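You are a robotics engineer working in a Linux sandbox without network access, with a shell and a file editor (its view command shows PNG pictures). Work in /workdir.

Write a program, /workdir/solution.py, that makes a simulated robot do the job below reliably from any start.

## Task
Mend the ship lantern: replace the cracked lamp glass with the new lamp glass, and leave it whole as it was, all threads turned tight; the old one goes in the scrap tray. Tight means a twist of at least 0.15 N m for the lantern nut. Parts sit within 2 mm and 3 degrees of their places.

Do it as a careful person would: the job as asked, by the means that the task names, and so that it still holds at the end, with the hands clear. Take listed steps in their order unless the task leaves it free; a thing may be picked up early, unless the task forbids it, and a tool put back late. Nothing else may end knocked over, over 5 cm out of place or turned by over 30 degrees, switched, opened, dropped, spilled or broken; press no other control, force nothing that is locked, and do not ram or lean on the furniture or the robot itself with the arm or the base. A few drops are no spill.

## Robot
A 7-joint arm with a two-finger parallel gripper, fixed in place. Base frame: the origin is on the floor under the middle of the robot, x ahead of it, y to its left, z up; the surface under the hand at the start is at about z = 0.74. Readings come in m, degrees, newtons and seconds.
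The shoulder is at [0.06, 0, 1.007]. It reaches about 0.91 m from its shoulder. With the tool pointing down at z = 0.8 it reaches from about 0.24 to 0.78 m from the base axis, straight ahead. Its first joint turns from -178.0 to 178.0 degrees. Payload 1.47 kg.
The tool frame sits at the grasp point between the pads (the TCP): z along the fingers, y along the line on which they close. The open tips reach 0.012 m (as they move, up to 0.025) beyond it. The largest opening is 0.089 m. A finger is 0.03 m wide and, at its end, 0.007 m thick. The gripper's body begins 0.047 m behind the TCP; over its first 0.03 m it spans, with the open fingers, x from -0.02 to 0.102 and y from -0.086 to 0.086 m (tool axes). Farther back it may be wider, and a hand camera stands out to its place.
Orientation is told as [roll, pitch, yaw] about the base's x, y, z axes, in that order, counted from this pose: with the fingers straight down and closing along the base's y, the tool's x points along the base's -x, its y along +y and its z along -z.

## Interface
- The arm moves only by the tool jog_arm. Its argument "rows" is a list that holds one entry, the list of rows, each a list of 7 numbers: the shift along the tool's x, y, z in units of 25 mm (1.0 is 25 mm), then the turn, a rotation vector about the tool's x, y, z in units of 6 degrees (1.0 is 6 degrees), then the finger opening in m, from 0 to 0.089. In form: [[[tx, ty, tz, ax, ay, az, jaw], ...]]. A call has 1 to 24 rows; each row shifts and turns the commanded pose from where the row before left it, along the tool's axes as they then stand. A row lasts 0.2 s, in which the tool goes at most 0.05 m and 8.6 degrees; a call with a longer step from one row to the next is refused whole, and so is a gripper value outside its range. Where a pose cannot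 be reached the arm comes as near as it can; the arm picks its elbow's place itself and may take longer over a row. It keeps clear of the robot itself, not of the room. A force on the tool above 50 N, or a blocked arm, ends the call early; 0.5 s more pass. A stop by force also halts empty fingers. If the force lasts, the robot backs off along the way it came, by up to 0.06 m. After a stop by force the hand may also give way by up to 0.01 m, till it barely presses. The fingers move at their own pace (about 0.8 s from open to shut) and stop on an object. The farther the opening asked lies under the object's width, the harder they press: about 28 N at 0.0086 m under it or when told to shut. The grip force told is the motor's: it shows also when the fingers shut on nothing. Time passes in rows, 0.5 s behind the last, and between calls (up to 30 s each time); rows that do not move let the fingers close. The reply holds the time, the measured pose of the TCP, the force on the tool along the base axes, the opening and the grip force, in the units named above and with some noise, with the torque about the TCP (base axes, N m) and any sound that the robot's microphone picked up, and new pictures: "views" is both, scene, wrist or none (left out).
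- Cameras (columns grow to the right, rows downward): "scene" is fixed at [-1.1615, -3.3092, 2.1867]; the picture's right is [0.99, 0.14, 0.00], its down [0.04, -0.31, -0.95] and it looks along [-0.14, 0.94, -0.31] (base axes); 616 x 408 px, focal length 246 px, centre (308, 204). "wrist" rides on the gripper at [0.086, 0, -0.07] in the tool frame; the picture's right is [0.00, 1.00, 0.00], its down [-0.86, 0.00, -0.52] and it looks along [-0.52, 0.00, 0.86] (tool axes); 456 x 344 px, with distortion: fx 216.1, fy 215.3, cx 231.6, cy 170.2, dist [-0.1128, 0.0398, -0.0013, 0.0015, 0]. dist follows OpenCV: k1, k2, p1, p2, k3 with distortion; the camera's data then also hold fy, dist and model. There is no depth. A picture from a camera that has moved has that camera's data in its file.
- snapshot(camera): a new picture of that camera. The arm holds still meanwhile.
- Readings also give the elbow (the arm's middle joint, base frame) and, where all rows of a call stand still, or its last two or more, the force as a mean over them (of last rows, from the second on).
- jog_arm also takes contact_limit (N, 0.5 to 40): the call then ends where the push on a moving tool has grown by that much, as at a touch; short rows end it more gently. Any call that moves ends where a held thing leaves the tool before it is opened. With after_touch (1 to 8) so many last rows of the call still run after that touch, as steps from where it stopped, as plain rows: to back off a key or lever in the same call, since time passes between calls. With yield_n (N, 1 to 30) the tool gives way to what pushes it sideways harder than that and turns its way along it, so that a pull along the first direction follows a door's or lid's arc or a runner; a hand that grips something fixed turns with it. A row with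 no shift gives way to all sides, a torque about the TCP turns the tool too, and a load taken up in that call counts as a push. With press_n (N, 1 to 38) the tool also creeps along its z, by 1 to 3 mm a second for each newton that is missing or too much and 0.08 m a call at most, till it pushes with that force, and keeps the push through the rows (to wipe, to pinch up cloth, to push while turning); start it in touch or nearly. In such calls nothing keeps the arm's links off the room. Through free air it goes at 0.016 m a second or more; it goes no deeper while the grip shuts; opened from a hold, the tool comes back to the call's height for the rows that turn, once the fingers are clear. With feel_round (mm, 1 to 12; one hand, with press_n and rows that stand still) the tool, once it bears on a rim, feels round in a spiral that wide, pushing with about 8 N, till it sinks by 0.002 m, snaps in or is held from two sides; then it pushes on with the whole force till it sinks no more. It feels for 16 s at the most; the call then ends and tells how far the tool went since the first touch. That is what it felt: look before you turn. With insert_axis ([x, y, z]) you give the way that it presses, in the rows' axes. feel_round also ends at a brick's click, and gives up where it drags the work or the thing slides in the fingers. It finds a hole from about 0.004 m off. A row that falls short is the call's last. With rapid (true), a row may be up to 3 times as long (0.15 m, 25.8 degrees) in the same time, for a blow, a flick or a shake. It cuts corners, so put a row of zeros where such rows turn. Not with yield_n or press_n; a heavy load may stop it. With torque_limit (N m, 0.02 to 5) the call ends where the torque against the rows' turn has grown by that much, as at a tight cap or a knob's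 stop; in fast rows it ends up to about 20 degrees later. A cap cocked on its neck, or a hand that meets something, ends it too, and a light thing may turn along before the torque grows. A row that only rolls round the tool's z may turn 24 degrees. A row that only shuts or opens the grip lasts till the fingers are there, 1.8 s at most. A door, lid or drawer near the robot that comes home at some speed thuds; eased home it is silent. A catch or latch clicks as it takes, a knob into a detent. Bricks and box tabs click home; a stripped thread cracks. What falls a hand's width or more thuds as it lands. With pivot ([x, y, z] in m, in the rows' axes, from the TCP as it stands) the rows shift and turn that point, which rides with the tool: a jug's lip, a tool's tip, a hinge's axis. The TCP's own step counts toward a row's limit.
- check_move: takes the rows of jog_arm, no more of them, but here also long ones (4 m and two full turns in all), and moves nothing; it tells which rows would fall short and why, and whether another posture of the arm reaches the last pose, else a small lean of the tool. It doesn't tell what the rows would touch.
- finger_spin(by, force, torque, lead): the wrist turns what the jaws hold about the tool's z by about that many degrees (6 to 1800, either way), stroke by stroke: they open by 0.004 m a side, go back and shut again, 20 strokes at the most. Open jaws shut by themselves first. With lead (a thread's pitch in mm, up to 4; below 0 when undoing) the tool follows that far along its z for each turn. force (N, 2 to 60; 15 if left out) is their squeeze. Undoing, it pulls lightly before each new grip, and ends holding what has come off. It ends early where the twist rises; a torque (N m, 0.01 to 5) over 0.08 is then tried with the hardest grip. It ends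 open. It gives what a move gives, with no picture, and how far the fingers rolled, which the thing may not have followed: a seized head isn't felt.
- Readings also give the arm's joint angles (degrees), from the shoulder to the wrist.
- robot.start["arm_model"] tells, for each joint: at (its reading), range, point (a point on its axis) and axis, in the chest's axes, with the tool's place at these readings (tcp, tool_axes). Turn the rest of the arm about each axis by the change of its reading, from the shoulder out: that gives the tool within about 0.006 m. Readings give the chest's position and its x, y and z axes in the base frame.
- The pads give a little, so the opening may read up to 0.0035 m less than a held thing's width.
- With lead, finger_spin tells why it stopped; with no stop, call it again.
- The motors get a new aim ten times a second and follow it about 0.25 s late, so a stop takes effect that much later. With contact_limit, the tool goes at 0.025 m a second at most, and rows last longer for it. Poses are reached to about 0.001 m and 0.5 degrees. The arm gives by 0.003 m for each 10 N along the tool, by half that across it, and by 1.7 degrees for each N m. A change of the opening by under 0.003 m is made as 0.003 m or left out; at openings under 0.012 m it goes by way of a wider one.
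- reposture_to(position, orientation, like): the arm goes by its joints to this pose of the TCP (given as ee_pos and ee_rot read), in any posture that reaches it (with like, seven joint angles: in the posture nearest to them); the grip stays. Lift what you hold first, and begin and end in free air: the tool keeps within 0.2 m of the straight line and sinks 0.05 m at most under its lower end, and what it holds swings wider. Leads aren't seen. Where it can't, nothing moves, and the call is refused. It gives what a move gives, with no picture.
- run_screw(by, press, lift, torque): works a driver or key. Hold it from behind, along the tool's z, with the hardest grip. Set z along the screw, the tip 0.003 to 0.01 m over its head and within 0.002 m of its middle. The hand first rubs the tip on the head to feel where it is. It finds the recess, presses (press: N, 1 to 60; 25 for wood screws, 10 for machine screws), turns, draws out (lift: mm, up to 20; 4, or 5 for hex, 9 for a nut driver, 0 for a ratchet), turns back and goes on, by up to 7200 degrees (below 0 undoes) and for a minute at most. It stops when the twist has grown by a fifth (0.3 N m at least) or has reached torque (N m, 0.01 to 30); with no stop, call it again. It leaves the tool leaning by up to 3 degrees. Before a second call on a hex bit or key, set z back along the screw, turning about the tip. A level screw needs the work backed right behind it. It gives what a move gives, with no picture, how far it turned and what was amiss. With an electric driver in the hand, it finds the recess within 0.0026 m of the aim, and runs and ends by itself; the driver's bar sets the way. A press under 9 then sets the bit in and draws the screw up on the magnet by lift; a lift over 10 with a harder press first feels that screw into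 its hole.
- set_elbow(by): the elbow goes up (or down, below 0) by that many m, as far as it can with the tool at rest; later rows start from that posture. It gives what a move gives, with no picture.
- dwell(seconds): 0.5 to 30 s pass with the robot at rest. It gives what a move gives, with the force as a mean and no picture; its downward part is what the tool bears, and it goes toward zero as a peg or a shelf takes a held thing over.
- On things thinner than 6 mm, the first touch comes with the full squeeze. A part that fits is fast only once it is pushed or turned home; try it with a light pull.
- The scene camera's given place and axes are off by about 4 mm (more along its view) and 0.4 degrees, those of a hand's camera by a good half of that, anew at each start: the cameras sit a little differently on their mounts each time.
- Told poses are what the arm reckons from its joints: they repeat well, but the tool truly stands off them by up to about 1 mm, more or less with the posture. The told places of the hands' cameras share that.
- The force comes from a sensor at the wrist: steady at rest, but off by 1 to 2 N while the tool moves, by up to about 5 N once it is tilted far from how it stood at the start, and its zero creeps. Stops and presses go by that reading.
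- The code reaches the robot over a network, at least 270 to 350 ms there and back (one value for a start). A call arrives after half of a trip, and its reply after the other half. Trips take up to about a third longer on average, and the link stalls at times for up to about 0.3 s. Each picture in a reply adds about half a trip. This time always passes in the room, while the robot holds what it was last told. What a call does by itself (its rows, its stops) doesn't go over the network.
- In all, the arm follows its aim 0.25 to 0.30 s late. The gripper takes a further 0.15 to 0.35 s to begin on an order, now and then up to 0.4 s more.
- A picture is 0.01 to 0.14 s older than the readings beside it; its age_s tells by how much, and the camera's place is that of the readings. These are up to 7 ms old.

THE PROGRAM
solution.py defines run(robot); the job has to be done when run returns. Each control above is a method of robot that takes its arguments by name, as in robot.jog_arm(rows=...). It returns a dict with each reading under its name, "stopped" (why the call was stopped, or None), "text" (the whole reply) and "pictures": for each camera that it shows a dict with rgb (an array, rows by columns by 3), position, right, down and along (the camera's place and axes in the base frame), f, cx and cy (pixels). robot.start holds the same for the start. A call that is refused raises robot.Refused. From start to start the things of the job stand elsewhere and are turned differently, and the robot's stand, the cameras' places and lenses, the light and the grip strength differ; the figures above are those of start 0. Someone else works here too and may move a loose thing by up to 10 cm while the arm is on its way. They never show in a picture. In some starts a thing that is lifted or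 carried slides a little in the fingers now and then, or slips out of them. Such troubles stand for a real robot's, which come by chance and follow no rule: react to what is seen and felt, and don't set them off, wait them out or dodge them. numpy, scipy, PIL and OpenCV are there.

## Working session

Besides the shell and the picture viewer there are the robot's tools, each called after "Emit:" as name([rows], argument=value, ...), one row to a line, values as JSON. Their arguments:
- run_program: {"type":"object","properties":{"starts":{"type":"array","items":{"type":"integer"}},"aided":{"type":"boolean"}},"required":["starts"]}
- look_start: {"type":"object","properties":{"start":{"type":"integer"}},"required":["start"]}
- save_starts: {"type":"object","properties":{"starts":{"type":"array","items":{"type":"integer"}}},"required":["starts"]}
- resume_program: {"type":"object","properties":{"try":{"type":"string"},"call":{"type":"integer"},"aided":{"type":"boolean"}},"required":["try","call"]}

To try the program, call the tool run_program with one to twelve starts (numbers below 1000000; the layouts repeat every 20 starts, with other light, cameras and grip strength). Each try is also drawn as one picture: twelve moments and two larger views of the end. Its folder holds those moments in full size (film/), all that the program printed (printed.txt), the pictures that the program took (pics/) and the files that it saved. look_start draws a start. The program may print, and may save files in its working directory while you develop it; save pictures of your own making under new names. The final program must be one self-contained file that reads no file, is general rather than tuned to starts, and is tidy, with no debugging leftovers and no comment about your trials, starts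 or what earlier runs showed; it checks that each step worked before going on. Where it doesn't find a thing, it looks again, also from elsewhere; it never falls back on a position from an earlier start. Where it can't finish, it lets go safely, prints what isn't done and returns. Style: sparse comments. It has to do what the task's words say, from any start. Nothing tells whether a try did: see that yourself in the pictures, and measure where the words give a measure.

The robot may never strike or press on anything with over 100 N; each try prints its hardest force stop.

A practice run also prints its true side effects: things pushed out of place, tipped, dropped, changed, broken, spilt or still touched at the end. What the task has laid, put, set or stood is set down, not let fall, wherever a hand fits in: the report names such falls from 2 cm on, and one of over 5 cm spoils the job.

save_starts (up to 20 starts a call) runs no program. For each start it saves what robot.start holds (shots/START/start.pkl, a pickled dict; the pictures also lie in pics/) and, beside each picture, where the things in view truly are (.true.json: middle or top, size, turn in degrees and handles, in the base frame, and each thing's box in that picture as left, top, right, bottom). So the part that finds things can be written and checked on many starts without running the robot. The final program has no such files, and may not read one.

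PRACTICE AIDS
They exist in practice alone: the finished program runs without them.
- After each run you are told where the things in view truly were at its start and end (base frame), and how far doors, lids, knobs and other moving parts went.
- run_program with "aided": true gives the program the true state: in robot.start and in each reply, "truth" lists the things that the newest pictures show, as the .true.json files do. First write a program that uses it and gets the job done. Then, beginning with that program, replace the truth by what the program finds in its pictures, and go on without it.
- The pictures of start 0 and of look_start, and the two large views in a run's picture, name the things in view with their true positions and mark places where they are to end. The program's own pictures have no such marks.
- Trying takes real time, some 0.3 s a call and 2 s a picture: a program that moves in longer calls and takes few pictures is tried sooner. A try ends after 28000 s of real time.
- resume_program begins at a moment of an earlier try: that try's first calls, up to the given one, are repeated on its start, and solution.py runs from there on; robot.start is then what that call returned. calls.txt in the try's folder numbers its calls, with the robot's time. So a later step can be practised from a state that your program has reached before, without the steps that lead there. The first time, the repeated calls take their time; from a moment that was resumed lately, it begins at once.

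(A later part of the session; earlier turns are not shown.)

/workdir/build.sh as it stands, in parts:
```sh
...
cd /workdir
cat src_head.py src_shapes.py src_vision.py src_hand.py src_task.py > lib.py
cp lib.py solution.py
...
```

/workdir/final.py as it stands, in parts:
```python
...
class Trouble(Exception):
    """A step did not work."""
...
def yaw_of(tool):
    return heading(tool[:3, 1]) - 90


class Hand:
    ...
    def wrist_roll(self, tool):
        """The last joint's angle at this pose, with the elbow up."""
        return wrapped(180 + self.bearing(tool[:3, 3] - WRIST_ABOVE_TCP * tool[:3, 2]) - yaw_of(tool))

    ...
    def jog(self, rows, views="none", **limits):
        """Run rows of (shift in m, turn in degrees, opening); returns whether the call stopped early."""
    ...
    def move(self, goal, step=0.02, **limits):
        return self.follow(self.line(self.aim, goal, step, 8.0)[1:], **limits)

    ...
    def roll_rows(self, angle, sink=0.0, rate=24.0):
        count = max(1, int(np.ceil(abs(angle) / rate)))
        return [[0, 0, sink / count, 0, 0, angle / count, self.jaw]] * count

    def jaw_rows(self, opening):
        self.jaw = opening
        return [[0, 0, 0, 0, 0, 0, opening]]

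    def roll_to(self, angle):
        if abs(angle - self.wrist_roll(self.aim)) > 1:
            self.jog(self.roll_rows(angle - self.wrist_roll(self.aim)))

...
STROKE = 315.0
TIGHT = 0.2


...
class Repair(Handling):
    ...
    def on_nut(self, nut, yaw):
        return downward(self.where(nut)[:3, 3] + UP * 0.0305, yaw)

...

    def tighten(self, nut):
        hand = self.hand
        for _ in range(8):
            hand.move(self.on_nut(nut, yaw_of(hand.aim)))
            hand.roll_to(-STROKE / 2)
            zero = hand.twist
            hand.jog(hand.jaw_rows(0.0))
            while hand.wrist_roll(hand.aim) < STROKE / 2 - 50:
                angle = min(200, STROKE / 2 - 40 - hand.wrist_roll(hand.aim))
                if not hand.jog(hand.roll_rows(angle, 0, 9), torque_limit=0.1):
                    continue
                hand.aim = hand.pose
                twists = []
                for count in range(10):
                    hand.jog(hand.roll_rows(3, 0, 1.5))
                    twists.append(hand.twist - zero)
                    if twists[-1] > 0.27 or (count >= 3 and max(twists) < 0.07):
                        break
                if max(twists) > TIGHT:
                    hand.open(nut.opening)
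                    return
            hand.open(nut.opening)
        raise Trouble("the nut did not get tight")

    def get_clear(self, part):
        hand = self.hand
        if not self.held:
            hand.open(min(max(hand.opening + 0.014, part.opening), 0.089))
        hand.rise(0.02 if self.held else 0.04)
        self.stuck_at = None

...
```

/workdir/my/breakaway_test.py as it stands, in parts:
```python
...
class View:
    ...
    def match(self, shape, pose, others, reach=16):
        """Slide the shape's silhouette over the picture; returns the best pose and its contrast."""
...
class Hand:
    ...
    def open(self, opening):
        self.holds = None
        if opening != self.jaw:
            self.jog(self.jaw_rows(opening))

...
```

```bash
cd /workdir && cat > t_tw.py <<'E'
import glob,re,numpy as np
res=[]
for f in sorted(glob.glob('runs/01[5-9]*/log.txt')+glob.glob('runs/02*/log.txt')):
    seq=[]
    for l in open(f):
        m=re.match(r'\d+ \d+s (\S+) .*\] \[(.*?)\] F.*Mz(\S+) w(\S+)/(\d+)',l)
        if not m: continue
        who=m.group(1)
        if who.startswith('tighten'):
            if 'TORQUE' in l: seq=[]
            seq.append((float(m.group(3)),float(m.group(4)),int(m.group(5))))
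        elif who.startswith('open<tighten') and seq:
            res.append((max(s[0] for s in seq),f.split('/')[1],[s[0] for s in seq],seq[-1][1:])); seq=[]
res.sort()
print(len(res))
for r in res[:25]: print(r)
a=np.array([r[0] for r in res]); print(np.percentile(a,[0,5,25,50,75,100]))
E
python3 t_tw.py
for d in runs/026* runs/027*; do echo -n "$d "; tail -n +1 $d/calls.txt | wc -l; done | head -3; sed -n 150,300p runs/026_start209/calls.txt | awk '{printf "%s:%s ", $1,$2}'
```

```text
132
(-0.02, '022_start109', [-0.02, -0.02, -0.02, -0.02], (0.0231, 28))
(-0.01, '015_start10', [-0.01, -0.01, -0.03, -0.03], (0.023, 28))
(-0.01, '022_start119', [-0.01, -0.01, -0.02, -0.02], (0.023, 28))
(0.0, '021_start10', [-0.01, -0.01, -0.01, 0.0], (0.023, 28))
(0.0, '022_start106', [0.0, 0.0, -0.03, 0.0], (0.023, 28))
(0.01, '015_start13', [0.01, 0.01, -0.02, 0.01], (0.0232, 28))
(0.01, '018_start11', [0.01, 0.01, -0.01, -0.01], (0.0232, 28))
(0.01, '018_start6', [0.01, 0.01, -0.02, 0.01], (0.0232, 28))
(0.01, '021_start0', [-0.02, -0.03, -0.04, 0.01], (0.0232, 28))
(0.01, '022_start111', [0.01, 0.0, -0.01, -0.01], (0.023, 28))
(0.02, '018_start6', [0.02, 0.02, -0.01, -0.02], (0.0232, 28))
(0.02, '022_start106', [0.0, -0.02, 0.02, -0.01], (0.023, 28))
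(0.02, '022_start109', [0.01, 0.0, 0.02, -0.01], (0.0231, 29))
(0.02, '022_start112', [0.0, 0.0, 0.02, 0.02], (0.0231, 28))
(0.03, '015_start9', [0.01, 0.0, 0.03, -0.02], (0.0232, 28))
(0.03, '016_start19', [0.02, 0.03, -0.01, -0.01], (0.0233, 28))
(0.03, '016_start24', [0.01, 0.0, 0.03, 0.02], (0.0249, 28))
(0.03, '018_start18', [0.0, 0.0, 0.03, -0.02], (0.0232, 28))
(0.03, '018_start9', [0.01, -0.01, -0.01, 0.03], (0.0232, 28))
(0.03, '022_start103', [0.0, 0.01, 0.03, 0.02], (0.0232, 28))
(0.04, '016_start6', [0.01, 0.01, 0.03, 0.04], (0.0232, 28))
(0.04, '018_start13', [0.01, 0.02, 0.01, 0.04], (0.0232, 28))
(0.04, '021_start15', [0.0, 0.0, -0.03, 0.04], (0.0232, 28))
(0.04, '021_start17', [-0.01, 0.01, 0.03, 0.04], (0.0232, 28))
(0.04, '021_start24', [0.02, 0.01, 0.04, 0.03], (0.0232, 27))
[-0.02    0.01    0.0875  0.29    0.32    0.4   ]
runs/026_start200 269
runs/026_start201 280
runs/026_start202 260
150:376.9 151:379.0 152:380.1 153:385.2 154:386.4 155:387.8 156:389.3 157:392.8 158:394.3 159:396.0 160:397.9 161:399.0 162:401.7 163:403.4 164:405.4 165:406.6 166:407.7 167:410.4 168:411.5 169:413.6 170:419.4 171:420.5 172:421.6 173:422.9 174:424.8 175:426.5 176:428.4 177:429.4 178:433.1 179:434.2 180:435.6 181:437.1 182:439.4 183:440.9 184:442.0 185:444.1 186:448.4 187:452.8 188:457.1 189:461.7 190:466.0 191:470.3 192:474.8 193:479.1 194:483.4 195:487.7 196:491.9 197:496.3 198:497.3 199:498.8 200:505.9 201:508.6 202:510.0 203:511.1 204:514.4 205:516.1 206:517.7 207:519.0 208:520.3 209:521.6 210:522.8 211:524.1 212:525.6 213:527.3 214:529.2 215:533.7 216:534.8 217:537.6 218:538.7 219:544.5 220:545.6 221:548.3 222:549.4 223:551.8 224:557.1 225:558.2 226:559.5 227:561.4 228:562.9 229:564.8 230:565.9 231:568.2 232:569.7 233:571.6 234:573.7 235:575.8 236:576.9 237:580.3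 238:581.4 239:587.1 240:588.2 241:595.1 242:596.2 243:601.9 244:603.0 245:607.9 246:611.2 247:612.3 248:614.2 249:615.7 250:617.6 251:621.8 252:624.3 253:625.5 254:627.2 255:629.3 256:633.3 257:634.4 258:637.7 259:638.8 260:644.6 261:645.8 262:650.7 263:651.8 264:656.9 265:658.0 266:662.5 267:668.3 268:670.8 269:671.9 270:674.2 271:675.7 272:677.7 273:680.5 274:683.1 275:684.9 276:686.6 277:688.5 278:693.1 279:696.2 280:697.3 281:700.7 282:701.8 283:707.5 284:708.6 285:715.5 286:716.5 287:722.3 288:723.4 289:729.5 290:730.6 291:733.4 292:734.5 293:736.6 294:741.8 295:742.9 296:744.2 297:746.1 298:747.6 299:749.5 300:750.6 
```

```bash
cd /workdir && cat > t_tw.py <<'E'
import glob,re,numpy as np
res=[]
for f in sorted(glob.glob('runs/01[5-9]*/log.txt')+glob.glob('runs/02*/log.txt')):
    seq=[]; done=None
    for l in open(f):
        m=re.match(r'\d+ \d+s (\S+) .*\] \[(.*?)\] F.*Mz(\S+) w(\S+)/(\d+)',l)
        if not m: continue
        who=m.group(1)
        if who.startswith('tighten'):
            if 'TORQUE' in l: seq=[]
            seq.append((float(m.group(3)),float(m.group(4)),int(m.group(5))))
        elif who.startswith('open<tighten') and seq:
            done=(max(s[0] for s in seq),f.split('/')[1],[s[0] for s in seq],[s[1] for s in seq][-1],seq[-1][2]); seq=[]
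        elif who.startswith('rise<fit_nut') and done:
            res.append(done); done=None
res.sort()
print(len(res))
for r in res: print(r)
a=np.array([r[0] for r in res]); print(np.percentile(a,[0,5,25,50,75,100]))
E
python3 t_tw.py
```

```text
92
(0.21, '015_start5', [-0.05, 0.13, 0.06, 0.21, 0.18, 0.15, 0.11, 0.03, 0.03, -0.04, 0.06], 0.0231, 28)
(0.22, '016_start34', [-0.08, 0.16, 0.2, 0.22, 0.18, 0.13, 0.11, 0.07, 0.02, 0.0, -0.08], 0.0237, 28)
(0.22, '022_start105', [-0.12, 0.16, 0.16, 0.09, 0.08, 0.04, 0.02, -0.04, 0.14, 0.21, 0.22], 0.0232, 26)
(0.22, '022_start114', [-0.11, 0.18, 0.22, 0.22, 0.22, 0.16, 0.11, 0.07, 0.04, 0.01, -0.06], 0.0236, 27)
(0.23, '018_start14', [-0.08, 0.15, 0.23, 0.18, 0.23, 0.23, 0.18, 0.18, 0.12, 0.1, 0.05], 0.0244, 28)
(0.23, '021_start0', [-0.12, 0.08, 0.07, 0.17, 0.21, 0.23, 0.23, 0.2, 0.16, 0.08, 0.05], 0.0248, 28)
(0.24, '015_start3', [-0.03, 0.07, 0.11, 0.15, 0.2, 0.24], 0.0231, 26)
(0.25, '021_start0', [-0.14, 0.13, 0.16, 0.21, 0.25], 0.0232, 28)
(0.26, '018_start12', [-0.18, 0.17, 0.22, 0.26], 0.0233, 28)
(0.26, '021_start2', [-0.18, 0.06, 0.26], 0.0231, 28)
(0.27, '016_start27', [-0.13, 0.18, 0.22, 0.27], 0.0232, 28)
(0.27, '018_start12', [-0.09, 0.07, 0.17, 0.19, 0.12, 0.27], 0.0233, 28)
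(0.27, '018_start7', [-0.14, 0.08, 0.15, 0.2, 0.27], 0.0232, 28)
(0.27, '022_start119', [-0.13, 0.16, 0.22, 0.2, 0.27], 0.023, 28)
(0.28, '018_start7', [0.02, 0.07, 0.17, 0.14, 0.25, 0.2, 0.28], 0.0232, 28)
(0.28, '021_start10', [-0.14, 0.18, 0.25, 0.28], 0.023, 28)
(0.28, '021_start10', [-0.13, 0.14, 0.2, 0.24, 0.28], 0.023, 28)
(0.28, '021_start15', [-0.08, 0.12, 0.17, 0.16, 0.23, 0.28], 0.0232, 28)
(0.28, '021_start17', [-0.1, 0.17, 0.2, 0.22, 0.28], 0.0232, 28)
(0.28, '022_start119', [-0.1, 0.12, 0.18, 0.19, 0.26, 0.28], 0.023, 28)
(0.29, '015_start1', [-0.09, 0.12, 0.16, 0.09, 0.09, 0.05, 0.02, -0.04, 0.16, 0.21, 0.29], 0.0232, 28)
(0.29, '015_start13', [-0.11, 0.15, 0.24, 0.23, 0.29], 0.0232, 28)
(0.29, '015_start8', [-0.08, 0.14, 0.2, 0.21, 0.23, 0.29], 0.0231, 28)
(0.29, '015_start9', [-0.1, 0.16, 0.21, 0.24, 0.29], 0.0232, 28)
(0.29, '015_start9', [-0.09, 0.13, 0.19, 0.23, 0.27, 0.29], 0.0232, 28)
(0.29, '016_start27', [-0.07, 0.15, 0.18, 0.24, 0.29], 0.0232, 28)
(0.29, '018_start11', [-0.1, 0.19, 0.19, 0.29], 0.0232, 28)
(0.29, '018_start3', [-0.05, 0.17, 0.11, 0.23, 0.29], 0.0231, 26)
(0.29, '021_start1', [-0.08, 0.11, 0.12, 0.1, 0.07, 0.03, -0.04, 0.07, 0.2, 0.24, 0.29], 0.0232, 28)
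(0.29, '021_start16', [-0.12, 0.16, 0.22, 0.26, 0.29], 0.0232, 28)
(0.29, '021_start5', [-0.09, 0.1, 0.2, 0.25, 0.25, 0.29], 0.0231, 28)
(0.29, '021_start8', [-0.06, 0.19, 0.25, 0.29], 0.0231, 28)
(0.29, '022_start103', [-0.04, 0.12, 0.22, 0.26, 0.29], 0.0232, 27)
(0.29, '022_start105', [-0.13, 0.21, 0.26, 0.29], 0.0232, 26)
(0.29, '022_start109', [-0.12, 0.14, 0.2, 0.18, 0.29], 0.0231, 28)
(0.29, '022_start111', [-0.09, 0.15, 0.21, 0.25, 0.29], 0.023, 28)
(0.29, '022_start112', [-0.15, 0.15, 0.23, 0.26, 0.29], 0.0231, 28)
(0.29, '022_start114', [-0.09, 0.06, 0.14, 0.17, 0.26, 0.29], 0.0232, 28)
(0.3, '015_start10', [-0.1, 0.15, 0.19, 0.22, 0.26, 0.3], 0.023, 28)
(0.3, '015_start8', [0.04, 0.03, 0.1, 0.05, 0.03, -0.03, 0.09, 0.19, 0.19, 0.27, 0.3], 0.0231, 28)
(0.3, '018_start6', [-0.06, 0.17, 0.21, 0.2, 0.26, 0.3], 0.0232, 27)
(0.3, '021_start1', [-0.1, 0.02, 0.15, 0.22, 0.23, 0.3], 0.0232, 28)
(0.3, '021_start16', [-0.07, 0.16, 0.09, 0.08, 0.06, 0.03, -0.04, 0.17, 0.22, 0.26, 0.3], 0.0232, 28)
(0.3, '021_start19', [-0.01, 0.2, 0.2, 0.3], 0.024, 28)
(0.3, '021_start24', [-0.03, 0.13, 0.18, 0.21, 0.28, 0.3], 0.0232, 28)
(0.3, '022_start106', [-0.19, 0.04, 0.16, 0.21, 0.27, 0.3], 0.023, 28)
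(0.3, '022_start106', [-0.07, 0.16, 0.21, 0.23, 0.22, 0.3], 0.023, 28)
(0.3, '022_start109', [-0.25, 0.3], 0.0231, 28)
(0.31, '015_start5', [-0.11, 0.18, 0.08, 0.26, 0.31], 0.0231, 28)
(0.31, '016_start6', [-0.04, 0.15, 0.21, 0.22, 0.25, 0.31], 0.0232, 28)
(0.31, '018_start13', [-0.1, 0.18, 0.26, 0.25, 0.31], 0.0232, 28)
(0.31, '018_start18', [-0.15, 0.23, 0.24, 0.31], 0.0232, 29)
(0.31, '018_start18', [-0.04, 0.11, 0.19, 0.23, 0.29, 0.31], 0.0232, 28)
(0.31, '021_start15', [-0.07, 0.13, 0.22, 0.23, 0.25, 0.31], 0.0232, 28)
(0.31, '021_start19', [-0.04, 0.18, 0.19, 0.21, 0.31], 0.0233, 28)
(0.31, '021_start24', [-0.04, 0.08, 0.16, 0.18, 0.21, 0.21, 0.24, 0.31], 0.0232, 28)
(0.31, '021_start5', [-0.06, 0.12, 0.17, 0.23, 0.24, 0.31], 0.0231, 28)
(0.32, '016_start15', [-0.14, 0.12, 0.21, 0.24, 0.32], 0.0232, 28)
(0.32, '016_start31', [-0.06, 0.24, 0.28, 0.32], 0.0232, 28)
(0.32, '016_start34', [-0.01, 0.12, 0.13, 0.16, 0.24, 0.32], 0.0232, 28)
(0.32, '018_start11', [-0.1, 0.15, 0.22, 0.24, 0.32], 0.0232, 28)
(0.32, '018_start9', [-0.06, 0.19, 0.18, 0.27, 0.26, 0.32], 0.0232, 28)
(0.32, '022_start103', [0.08, 0.32], 0.024, 28)
(0.32, '022_start112', [-0.09, 0.16, 0.21, 0.24, 0.27, 0.32], 0.0231, 28)
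(0.33, '015_start10', [-0.17, 0.22, 0.26, 0.33], 0.023, 28)
(0.33, '015_start13', [-0.11, 0.17, 0.23, 0.24, 0.28, 0.33], 0.0232, 28)
(0.33, '016_start22', [-0.11, 0.09, 0.17, 0.21, 0.22, 0.33], 0.0233, 28)
(0.33, '018_start13', [-0.07, 0.21, 0.19, 0.24, 0.33], 0.0232, 28)
(0.33, '018_start6', [-0.09, 0.14, 0.17, 0.25, 0.27, 0.33], 0.0232, 28)
(0.33, '018_start9', [-0.13, 0.15, 0.19, 0.2, 0.28, 0.33], 0.0232, 28)
(0.33, '022_start102', [-0.11, 0.16, 0.15, 0.25, 0.26, 0.33], 0.0232, 28)
(0.33, '022_start111', [-0.11, 0.16, 0.21, 0.19, 0.27, 0.33], 0.023, 28)
(0.34, '015_start3', [0.04, 0.13, 0.19, 0.22, 0.27, 0.27, 0.34], 0.0231, 25)
(0.34, '016_start15', [-0.02, 0.13, 0.17, 0.2, 0.2, 0.34], 0.0232, 27)
(0.34, '016_start19', [-0.11, 0.15, 0.2, 0.21, 0.34], 0.0233, 27)
(0.34, '016_start19', [-0.11, 0.16, 0.23, 0.26, 0.34], 0.0233, 28)
(0.34, '016_start20', [0.04, 0.25, 0.25, 0.34], 0.0241, 28)
(0.34, '016_start22', [-0.11, 0.09, 0.16, 0.23, 0.25, 0.34], 0.0233, 28)
(0.34, '018_start14', [0.04, 0.08, 0.15, 0.19, 0.21, 0.23, 0.34], 0.0231, 28)
(0.34, '021_start8', [-0.04, 0.14, 0.22, 0.26, 0.26, 0.34], 0.0231, 28)
(0.34, '022_start113', [-0.07, 0.16, 0.2, 0.25, 0.28, 0.34], 0.0232, 28)
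(0.35, '016_start20', [-0.11, 0.14, 0.23, 0.25, 0.26, 0.35], 0.0231, 27)
(0.35, '016_start24', [-0.09, 0.05, -0.02, -0.06, 0.1, 0.13, 0.16, 0.22, 0.25, 0.27, 0.35], 0.0232, 28)
(0.36, '015_start1', [-0.19, 0.22, 0.25, 0.24, 0.36], 0.0232, 28)
(0.36, '016_start24', [-0.09, 0.15, 0.08, 0.18, 0.28, 0.28, 0.36], 0.0232, 28)
(0.36, '016_start31', [-0.07, 0.18, 0.24, 0.25, 0.36], 0.0232, 28)
(0.37, '016_start16', [-0.12, 0.2, 0.22, 0.27, 0.37], 0.0232, 28)
(0.37, '018_start3', [-0.07, 0.21, 0.26, 0.18, 0.28, 0.37], 0.0231, 26)
(0.37, '022_start102', [-0.14, 0.18, 0.2, 0.24, 0.27, 0.37], 0.0232, 28)
(0.38, '022_start113', [-0.11, 0.14, 0.3, 0.31, 0.38], 0.0232, 28)
(0.39, '016_start16', [0.06, 0.39], 0.0237, 28)
(0.4, '021_start17', [0.08, 0.18, 0.26, 0.23, 0.4], 0.0237, 28)
[0.21 0.23 0.29 0.3  0.33 0.4 ]
```

```bash
cd /workdir && python3 - <<'E'
s=open('src_task.py').read()
old=s[s.index("    def tighten(self, nut):"):s.index("    def get_clear(self, part):")]
new='''    def tighten(self, nut):
        """Turn till the twist rises, then on in small steps; pads that slide over a corner take the next flat."""
        hand = self.hand
        for _ in range(8):
            hand.move(self.on_nut(nut, yaw_of(hand.aim)))
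            hand.roll_to(-STROKE / 2)
            zero = hand.twist
            hand.jog(hand.jaw_rows(0.0))
            while hand.wrist_roll(hand.aim) < STROKE / 2 - 80:
                angle = min(200, STROKE / 2 - 70 - hand.wrist_roll(hand.aim))
                if not hand.jog(hand.roll_rows(angle, 0, 9), torque_limit=0.1):
                    continue
                hand.aim = hand.pose
                twists = []
                for count in range(22):
                    hand.jog(hand.roll_rows(3, 0, 1.5))
                    twists.append(hand.twist - zero)
                    if twists[-1] > FIRM or (count >= 3 and max(twists) < 0.07):
                        break
                if max(twists) > TIGHT:
                    hand.open(nut.opening)
                    return
            hand.open(nut.opening)
        raise Trouble("the nut did not get tight")

'''
s=s.replace(old,new).replace("TIGHT = 0.2\n","TIGHT, FIRM = 0.2, 0.27\n")
open('src_task.py','w').write(s)
E
cat build.sh; head -12 src_task.py; ./build.sh && diff final.py solution.py; ./build.sh dev; grep -n "^DROP_RATE" solution.py; python3 -c "import ast;ast.parse(open('solution.py').read())"
```

```text
#!/bin/bash
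# build.sh [dev [extra.py]]
cd /workdir
cat src_head.py src_shapes.py src_vision.py src_hand.py src_task.py > lib.py
cp lib.py solution.py
[ "$1" = dev ] && cat src_dev.py $2 >> solution.py
python3 -c "import ast;ast.parse(open('solution.py').read())"

SLIDE = np.array([0.01, 0.01, 0, 0, 0, 0])
SLIDE_AND_TURN = np.array([0.01, 0.01, 0, 0, 0, 0.1])
LEAN_RANGE = (-40, 60)
STROKE = 315.0
TIGHT, FIRM = 0.2, 0.27


class Part:
    """A thing of the job. The fingers take it at the height grip, under its rim, with the TCP a little behind."""

    def __init__(self, name, shape, seat=None, width=0.0, opening=0.0, rim=0.0, grip=0.0, behind=0.0):
641c641
< TIGHT = 0.2
---
> TIGHT, FIRM = 0.2, 0.27
1383a1384
>         """Turn till the twist rises, then on in small steps; pads that slide over a corner take the next flat."""
1390,1391c1391,1392
<             while hand.wrist_roll(hand.aim) < STROKE / 2 - 50:
<                 angle = min(200, STROKE / 2 - 40 - hand.wrist_roll(hand.aim))
---
>             while hand.wrist_roll(hand.aim) < STROKE / 2 - 80:
>                 angle = min(200, STROKE / 2 - 70 - hand.wrist_roll(hand.aim))
1396c1397
<                 for count in range(10):
---
>                 for count in range(22):
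1399c1400
<                     if twists[-1] > 0.27 or (count >= 3 and max(twists) < 0.07):
---
>                     if twists[-1] > FIRM or (count >= 3 and max(twists) < 0.07):
1540:DROP_RATE, MAX_DROPS = 0.0, 4
```

Emit:
run_program(starts=[300,301,302,303,305,307,309,310,314,316,318,319])

```text
start 300: the program ran to its end; ended at 744 s after 307 calls; force stops 0; side effects: none; picture: runs/030_start300/film.png
truly, at the start (base frame, m): ship lantern middle [0.413, -0.539, 0.799], turned -143.0 degrees; new lamp glass middle [0.646, -0.327, 0.777], turned 20.0 degrees; lantern hood middle [0.413, -0.539, 0.86], turned -143.0 degrees; lantern nut middle [0.455, -0.508, 0.851], turned -143.0 degrees; lantern nut middle [0.37, -0.571, 0.851], turned -143.0 degrees; cracked lamp glass middle [0.413, -0.539, 0.801], turned -143.0 degrees; scrap tray top [0.238, -0.691, 0.744], turned -141.0 degrees; scrap tray middle [0.238, -0.691, 0.754], turned -141.0 degrees
truly, at the end (base frame, m): ship lantern middle [0.412, -0.54, 0.799], turned -144.0 degrees; new lamp glass middle [0.413, -0.541, 0.801], turned -95.0 degrees; lantern hood middle [0.413, -0.541, 0.86], turned -144.0 degrees; lantern nut middle [0.455, -0.509, 0.851], turned 58.0 degrees; lantern nut middle [0.369, -0.571, 0.851], turned 117.0 degrees; cracked lamp glass middle [0.236, -0.678, 0.781], turned -76.0 degrees; scrap tray top [0.238, -0.691, 0.744], turned -141.0 degrees; scrap tray middle [0.238, -0.691, 0.754], turned -141.0 degrees
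JOB DONE at 744.1

start 301: the program ran to its end; ended at 683 s after 278 calls; force stops 0; side effects: none; picture: runs/030_start301/film.png
truly, at the start (base frame, m): ship lantern middle [0.459, -0.513, 0.799], turned -151.0 degrees; new lamp glass middle [0.592, -0.326, 0.777], turned 22.0 degrees; lantern hood middle [0.459, -0.513, 0.86], turned -151.0 degrees; lantern nut middle [0.505, -0.488, 0.851], turned -151.0 degrees; cracked lamp glass middle [0.459, -0.513, 0.801], turned -151.0 degrees; scrap tray top [0.26, -0.7, 0.744], turned -98.0 degrees
truly, at the end (base frame, m): ship lantern middle [0.459, -0.513, 0.799], turned -151.0 degrees; new lamp glass middle [0.459, -0.514, 0.801], turned 82.0 degrees; lantern hood middle [0.459, -0.514, 0.86], turned -151.0 degrees; lantern nut middle [0.505, -0.488, 0.851], turned 48.0 degrees; lantern nut middle [0.412, -0.539, 0.851], turned 109.0 degrees; cracked lamp glass middle [0.256, -0.688, 0.781], turned 106.0 degrees; scrap tray top [0.26, -0.7, 0.744], turned -98.0 degrees; scrap tray middle [0.26, -0.7, 0.754], turned -98.0 degrees
JOB DONE at 682.7

start 302: the program ran to its end; ended at 702 s after 283 calls; force stops 0; side effects: none; picture: runs/030_start302/film.png
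truly, at the start (base frame, m): ship lantern middle [0.411, -0.546, 0.799], turned -130.0 degrees; new lamp glass middle [0.557, -0.338, 0.777], turned 64.0 degrees; lantern hood middle [0.411, -0.546, 0.86], turned -130.0 degrees; lantern nut middle [0.445, -0.505, 0.851], turned -130.0 degrees; lantern nut middle [0.377, -0.586, 0.851], turned -130.0 degrees; cracked lamp glass middle [0.411, -0.546, 0.801], turned -130.0 degrees; scrap tray top [0.314, -0.705, 0.744], turned -151.0 degrees
truly, at the end (base frame, m): ship lantern middle [0.412, -0.545, 0.799], turned -130.0 degrees; new lamp glass middle [0.411, -0.545, 0.801], turned -34.0 degrees; lantern hood middle [0.411, -0.545, 0.86], turned -130.0 degrees; lantern nut middle [0.446, -0.505, 0.851], turned 72.0 degrees; lantern nut middle [0.378, -0.586, 0.851], turned 151.0 degrees; cracked lamp glass middle [0.307, -0.693, 0.781], turned -71.0 degrees; scrap tray top [0.314, -0.705, 0.744], turned -151.0 degrees; scrap tray middle [0.314, -0.705, 0.754], turned -151.0 degrees
JOB DONE at 701.9

start 303: the program ran to its end; ended at 688 s after 280 calls; force stops 0; side effects: none; picture: runs/030_start303/film.png
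truly, at the start (base frame, m): ship lantern middle [0.436, -0.564, 0.799], turned -113.0 degrees; new lamp glass middle [0.603, -0.371, 0.777], turned 43.0 degrees; lantern hood middle [0.436, -0.564, 0.86], turned -113.0 degrees; lantern nut middle [0.457, -0.515, 0.851], turned -113.0 degrees; lantern nut middle [0.416, -0.613, 0.851], turned -113.0 degrees; cracked lamp glass middle [0.436, -0.564, 0.801], turned -113.0 degrees; scrap tray top [0.271, -0.756, 0.744], turned -127.0 degrees
truly, at the end (base frame, m): ship lantern middle [0.436, -0.563, 0.799], turned -113.0 degrees; new lamp glass middle [0.436, -0.564, 0.801], turned -40.0 degrees; lantern hood middle [0.437, -0.564, 0.86], turned -113.0 degrees; lantern nut middle [0.457, -0.515, 0.851], turned 137.0 degrees; lantern nut middle [0.416, -0.612, 0.851], turned -166.0 degrees; cracked lamp glass middle [0.267, -0.744, 0.781], turned -74.0 degrees; scrap tray top [0.271, -0.756, 0.744], turned -127.0 degrees; scrap tray middle [0.271, -0.756, 0.754], turned -127.0 degrees
JOB DONE at 687.5

start 305: the program ran to its end; ended at 692 s after 285 calls; force stops 0; side effects: none; picture: runs/030_start305/film.png
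truly, at the start (base frame, m): ship lantern middle [0.43, -0.568, 0.799], turned -159.0 degrees; new lamp glass middle [0.602, -0.319, 0.777], turned 55.0 degrees; lantern hood middle [0.43, -0.568, 0.86], turned -159.0 degrees; lantern nut middle [0.479, -0.549, 0.851], turned -159.0 degrees; lantern nut middle [0.38, -0.587, 0.851], turned -159.0 degrees; cracked lamp glass middle [0.43, -0.568, 0.801], turned -159.0 degrees; scrap tray top [0.238, -0.717, 0.744], turned -115.0 degrees; scrap tray middle [0.238, -0.717, 0.754], turned -115.0 degrees
truly, at the end (base frame, m): ship lantern middle [0.43, -0.569, 0.799], turned -158.0 degrees; new lamp glass middle [0.43, -0.569, 0.801], turned 106.0 degrees; lantern hood middle [0.43, -0.568, 0.86], turned -159.0 degrees; lantern nut middle [0.479, -0.549, 0.851], turned 45.0 degrees; lantern nut middle [0.381, -0.588, 0.851], turned 106.0 degrees; cracked lamp glass middle [0.235, -0.705, 0.781], turned 104.0 degrees; scrap tray top [0.238, -0.717, 0.744], turned -115.0 degrees; scrap tray middle [0.238, -0.717, 0.754], turned -115.0 degrees
JOB DONE at 692.0

start 307: the program ran to its end; ended at 945 s after 383 calls; force stops 0; side effects: none; picture: runs/030_start307/film.png
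truly, at the start (base frame, m): ship lantern middle [0.473, -0.519, 0.799], turned -159.0 degrees; new lamp glass middle [0.657, -0.325, 0.777], turned 55.0 degrees; lantern hood middle [0.473, -0.519, 0.86], turned -159.0 degrees; lantern nut middle [0.522, -0.499, 0.851], turned -159.0 degrees; cracked lamp glass middle [0.473, -0.519, 0.801], turned -159.0 degrees; scrap tray top [0.309, -0.734, 0.744], turned -154.0 degrees
truly, at the end (base frame, m): ship lantern middle [0.473, -0.519, 0.799], turned -159.0 degrees; new lamp glass middle [0.472, -0.519, 0.801], turned 97.0 degrees; lantern hood middle [0.472, -0.519, 0.86], turned -159.0 degrees; lantern nut middle [0.522, -0.5, 0.851], turned 31.0 degrees; lantern nut middle [0.423, -0.538, 0.851], turned 58.0 degrees; cracked lamp glass middle [0.302, -0.724, 0.781], turned 64.0 degrees; scrap tray top [0.309, -0.734, 0.744], turned -154.0 degrees; scrap tray middle [0.309, -0.734, 0.754], turned -154.0 degrees
REAL SLIP nut call 43
it slipped out of the fingers; trying again
EXAM4 pic 13 nut (array([ 0.446, -0.668,  0.747]), 179) true None
EXAM4 pic 18 nut (array([ 0.305, -0.46 ,  0.752]), 91) true None
EXAM4 pic 23 nut (array([ 0.301, -0.466,  0.748]), 0) true None
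SLID cracked glass call 162 [ -2.7   0.8 -16.3] 4.8
REAL SLIP cracked glass call 163
it slipped out of the fingers; trying again
JOB DONE at 945.0

start 309: the program ran to its end; ended at 703 s after 282 calls; force stops 0; side effects: none; picture: runs/030_start309/film.png
truly, at the start (base frame, m): ship lantern middle [0.423, -0.567, 0.799], turned -167.0 degrees; new lamp glass middle [0.606, -0.371, 0.777], turned 50.0 degrees; lantern hood middle [0.423, -0.567, 0.86], turned -167.0 degrees; cracked lamp glass middle [0.423, -0.567, 0.801], turned -167.0 degrees; scrap tray top [0.293, -0.761, 0.744], turned -122.0 degrees
truly, at the end (base frame, m): ship lantern middle [0.423, -0.567, 0.799], turned -166.0 degrees; new lamp glass middle [0.423, -0.567, 0.801], turned 99.0 degrees; lantern hood middle [0.423, -0.567, 0.86], turned -167.0 degrees; lantern nut middle [0.475, -0.555, 0.851], turned 10.0 degrees; lantern nut middle [0.372, -0.58, 0.851], turned 86.0 degrees; cracked lamp glass middle [0.29, -0.749, 0.781], turned 108.0 degrees; scrap tray top [0.293, -0.761, 0.744], turned -122.0 degrees; scrap tray middle [0.293, -0.761, 0.754], turned -122.0 degrees
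SLID cracked glass call 110 [-1.8  0.1 -1.6] 3.5
JOB DONE at 702.5

start 310: the program ran to its end; ended at 709 s after 285 calls; force stops 0; side effects: none; picture: runs/030_start310/film.png
truly, at the start (base frame, m): ship lantern middle [0.463, -0.523, 0.799], turned -143.0 degrees; new lamp glass middle [0.595, -0.297, 0.777], turned 11.0 degrees; lantern hood middle [0.463, -0.523, 0.86], turned -143.0 degrees; lantern nut middle [0.505, -0.491, 0.851], turned -143.0 degrees; lantern nut middle [0.42, -0.554, 0.851], turned -143.0 degrees; cracked lamp glass middle [0.463, -0.523, 0.801], turned -143.0 degrees; scrap tray top [0.257, -0.654, 0.744], turned -142.0 degrees; scrap tray middle [0.257, -0.654, 0.754], turned -142.0 degrees
truly, at the end (base frame, m): ship lantern middle [0.463, -0.523, 0.799], turned -143.0 degrees; new lamp glass middle [0.463, -0.523, 0.801], turned 77.0 degrees; lantern hood middle [0.464, -0.523, 0.86], turned -143.0 degrees; lantern nut middle [0.505, -0.491, 0.851], turned 62.0 degrees; lantern nut middle [0.421, -0.555, 0.851], turned 122.0 degrees; cracked lamp glass middle [0.255, -0.642, 0.781], turned 112.0 degrees; scrap tray top [0.257, -0.654, 0.744], turned -142.0 degrees; scrap tray middle [0.257, -0.654, 0.754], turned -142.0 degrees
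JOB DONE at 708.9

start 314: the program ran to its end; ended at 692 s after 281 calls; force stops 0; side effects: none; picture: runs/030_start314/film.png
truly, at the start (base frame, m): ship lantern middle [0.431, -0.525, 0.799], turned -138.0 degrees; new lamp glass middle [0.608, -0.365, 0.777], turned 18.0 degrees; cracked lamp glass middle [0.431, -0.525, 0.801], turned -138.0 degrees; scrap tray top [0.25, -0.675, 0.744], turned -159.0 degrees
truly, at the end (base frame, m): ship lantern middle [0.431, -0.525, 0.799], turned -138.0 degrees; new lamp glass middle [0.432, -0.525, 0.801], turned -91.0 degrees; lantern hood middle [0.432, -0.526, 0.86], turned -138.0 degrees; lantern nut middle [0.471, -0.49, 0.851], turned 63.0 degrees; lantern nut middle [0.392, -0.561, 0.851], turned 123.0 degrees; cracked lamp glass middle [0.244, -0.664, 0.781], turned -74.0 degrees; scrap tray top [0.25, -0.675, 0.744], turned -159.0 degrees; scrap tray middle [0.25, -0.675, 0.754], turned -159.0 degrees
JOB DONE at 692.2

start 316: the program ran to its end; ended at 725 s after 297 calls; force stops 0; side effects: none; picture: runs/030_start316/film.png
truly, at the start (base frame, m): ship lantern middle [0.466, -0.528, 0.799], turned -151.0 degrees; new lamp glass middle [0.618, -0.4, 0.777], turned 67.0 degrees; cracked lamp glass middle [0.466, -0.528, 0.801], turned -151.0 degrees; scrap tray top [0.316, -0.737, 0.744], turned -129.0 degrees
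truly, at the end (base frame, m): ship lantern middle [0.467, -0.528, 0.799], turned -151.0 degrees; new lamp glass middle [0.467, -0.528, 0.801], turned 127.0 degrees; lantern hood middle [0.467, -0.527, 0.86], turned -151.0 degrees; lantern nut middle [0.513, -0.502, 0.851], turned 55.0 degrees; lantern nut middle [0.42, -0.553, 0.851], turned 111.0 degrees; cracked lamp glass middle [0.313, -0.725, 0.781], turned 108.0 degrees; scrap tray top [0.316, -0.737, 0.744], turned -129.0 degrees; scrap tray middle [0.316, -0.737, 0.754], turned -129.0 degrees
REAL SLIP cracked glass call 113
it slipped out of the fingers; trying again
JOB DONE at 724.4

start 318: the program ran to its end; ended at 688 s after 278 calls; force stops 0; side effects: none; picture: runs/030_start318/film.png
truly, at the start (base frame, m): ship lantern middle [0.446, -0.545, 0.799], turned -150.0 degrees; new lamp glass middle [0.683, -0.341, 0.777], turned 50.0 degrees; lantern hood middle [0.446, -0.545, 0.86], turned -150.0 degrees; lantern nut middle [0.492, -0.519, 0.851], turned -150.0 degrees; lantern nut middle [0.4, -0.572, 0.851], turned -150.0 degrees; cracked lamp glass middle [0.446, -0.545, 0.801], turned -150.0 degrees; scrap tray top [0.225, -0.72, 0.744], turned -104.0 degrees
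truly, at the end (base frame, m): ship lantern middle [0.446, -0.545, 0.799], turned -149.0 degrees; new lamp glass middle [0.446, -0.545, 0.801], turned 109.0 degrees; lantern hood middle [0.446, -0.545, 0.86], turned -149.0 degrees; lantern nut middle [0.492, -0.518, 0.851], turned 51.0 degrees; lantern nut middle [0.401, -0.573, 0.851], turned 110.0 degrees; cracked lamp glass middle [0.221, -0.708, 0.781], turned 103.0 degrees; scrap tray top [0.225, -0.72, 0.744], turned -104.0 degrees; scrap tray middle [0.225, -0.72, 0.754], turned -104.0 degrees
JOB DONE at 688.1

start 319: the program ran to its end; ended at 678 s after 285 calls; force stops 0; side effects: none; picture: runs/030_start319/film.png
truly, at the start (base frame, m): ship lantern middle [0.428, -0.52, 0.799], turned -149.0 degrees; new lamp glass middle [0.596, -0.292, 0.777], turned 30.0 degrees; lantern hood middle [0.428, -0.52, 0.86], turned -149.0 degrees; lantern nut middle [0.473, -0.492, 0.851], turned -149.0 degrees; cracked lamp glass middle [0.428, -0.52, 0.801], turned -149.0 degrees; scrap tray top [0.249, -0.66, 0.744], turned -118.0 degrees
truly, at the end (base frame, m): ship lantern middle [0.428, -0.519, 0.799], turned -149.0 degrees; new lamp glass middle [0.429, -0.519, 0.801], turned 91.0 degrees; lantern hood middle [0.429, -0.519, 0.86], turned -149.0 degrees; lantern nut middle [0.474, -0.492, 0.851], turned 53.0 degrees; lantern nut middle [0.383, -0.547, 0.851], turned 111.0 degrees; cracked lamp glass middle [0.246, -0.647, 0.781], turned 110.0 degrees; scrap tray top [0.249, -0.66, 0.744], turned -118.0 degrees; scrap tray middle [0.249, -0.66, 0.754], turned -118.0 degrees
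SLID nut call 178 [ 0.2 -0.  -3.6] 0.0
JOB DONE at 677.8
```

```bash
cd /workdir && sed -i "s#glob.glob('runs/01\[5-9\]\*/log.txt')+glob.glob('runs/02\*/log.txt')#glob.glob('runs/03*/log.txt')#" t_tw.py && python3 t_tw.py; ./build.sh
```

```text
24
(0.25, '030_start310', [-0.14, 0.14, 0.1, 0.07, 0.03, -0.01, -0.06, 0.1, 0.16, 0.22, 0.25], 0.0231, 28)
(0.26, '030_start310', [-0.06, 0.06, 0.06, 0.03, -0.02, -0.07, 0.06, 0.1, 0.15, 0.22, 0.26], 0.0231, 28)
(0.27, '030_start316', [-0.14, 0.15, 0.17, 0.22, 0.27], 0.0232, 29)
(0.28, '030_start305', [-0.09, 0.11, 0.09, 0.04, 0.02, -0.06, 0.07, 0.12, 0.15, 0.19, 0.28], 0.0231, 28)
(0.28, '030_start316', [-0.06, 0.11, 0.12, 0.05, 0.03, 0.0, -0.04, 0.0, 0.15, 0.21, 0.21, 0.28], 0.0232, 28)
(0.29, '030_start301', [-0.03, 0.16, 0.2, 0.21, 0.29], 0.0232, 28)
(0.29, '030_start303', [-0.07, 0.15, 0.1, 0.07, 0.03, 0.0, -0.06, 0.15, 0.19, 0.22, 0.24, 0.29], 0.0231, 28)
(0.29, '030_start305', [-0.1, 0.17, 0.2, 0.26, 0.29], 0.0231, 28)
(0.29, '030_start309', [-0.11, 0.12, 0.1, 0.07, -0.01, -0.02, -0.06, 0.13, 0.14, 0.21, 0.21, 0.25, 0.29], 0.0232, 28)
(0.3, '030_start300', [-0.03, 0.09, 0.18, 0.2, 0.22, 0.3], 0.0232, 28)
(0.3, '030_start302', [-0.07, 0.13, 0.11, 0.07, 0.06, 0.0, -0.04, 0.16, 0.19, 0.24, 0.25, 0.3], 0.0232, 28)
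(0.32, '030_start300', [-0.09, 0.09, 0.11, 0.04, 0.02, -0.02, -0.07, 0.12, 0.18, 0.19, 0.22, 0.25, 0.32], 0.0232, 28)
(0.32, '030_start309', [-0.1, 0.16, 0.2, 0.22, 0.32], 0.0232, 27)
(0.32, '030_start314', [-0.15, 0.18, 0.22, 0.26, 0.32], 0.0232, 28)
(0.32, '030_start314', [-0.05, 0.09, 0.05, 0.0, -0.07, 0.09, 0.14, 0.16, 0.21, 0.21, 0.24, 0.32], 0.0232, 28)
(0.33, '030_start302', [-0.1, 0.12, 0.16, 0.11, 0.09, 0.02, -0.02, 0.07, 0.19, 0.22, 0.23, 0.28, 0.33], 0.0232, 28)
(0.33, '030_start303', [-0.15, 0.21, 0.2, 0.33], 0.0231, 28)
(0.33, '030_start307', [-0.07, 0.13, 0.1, 0.07, 0.03, 0.01, -0.05, 0.14, 0.16, 0.26, 0.28, 0.33], 0.0232, 28)
(0.33, '030_start319', [-0.03, 0.14, 0.09, 0.02, 0.02, -0.05, 0.0, 0.11, 0.18, 0.23, 0.28, 0.27, 0.33], 0.0232, 28)
(0.34, '030_start307', [-0.01, 0.1, 0.1, 0.05, 0.01, -0.03, 0.12, 0.12, 0.15, 0.18, 0.25, 0.34], 0.0232, 28)
(0.34, '030_start318', [-0.15, 0.2, 0.18, 0.23, 0.21, 0.34], 0.0232, 28)
(0.34, '030_start319', [-0.11, 0.16, 0.18, 0.2, 0.26, 0.23, 0.34], 0.0232, 27)
(0.36, '030_start301', [-0.09, 0.11, 0.07, 0.04, -0.02, -0.07, 0.12, 0.16, 0.17, 0.21, 0.26, 0.26, 0.36], 0.0232, 28)
(0.36, '030_start318', [-0.08, 0.12, 0.15, 0.23, 0.24, 0.26, 0.36], 0.0232, 28)
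[0.25   0.2615 0.29   0.32   0.33   0.36  ]
```

```bash
cd /workdir && sed -i 's#while hand.wrist_roll(hand.aim) < STROKE / 2 - 80:#while hand.wrist_roll(hand.aim) < STROKE / 2 - 95:#; s#angle = min(200, STROKE / 2 - 70 - hand.wrist_roll(hand.aim))#angle = min(200, STROKE / 2 - 85 - hand.wrist_roll(hand.aim))#' src_task.py && ./build.sh && diff final.py solution.py; ./build.sh dev
```

```text
641c641
< TIGHT = 0.2
---
> TIGHT, FIRM = 0.2, 0.27
1383a1384
>         """Turn till the twist rises, then on in small steps; pads that slide over a corner take the next flat."""
1390,1391c1391,1392
<             while hand.wrist_roll(hand.aim) < STROKE / 2 - 50:
<                 angle = min(200, STROKE / 2 - 40 - hand.wrist_roll(hand.aim))
---
>             while hand.wrist_roll(hand.aim) < STROKE / 2 - 95:
>                 angle = min(200, STROKE / 2 - 85 - hand.wrist_roll(hand.aim))
1396c1397
<                 for count in range(10):
---
>                 for count in range(22):
1399c1400
<                     if twists[-1] > 0.27 or (count >= 3 and max(twists) < 0.07):
---
>                     if twists[-1] > FIRM or (count >= 3 and max(twists) < 0.07):
```

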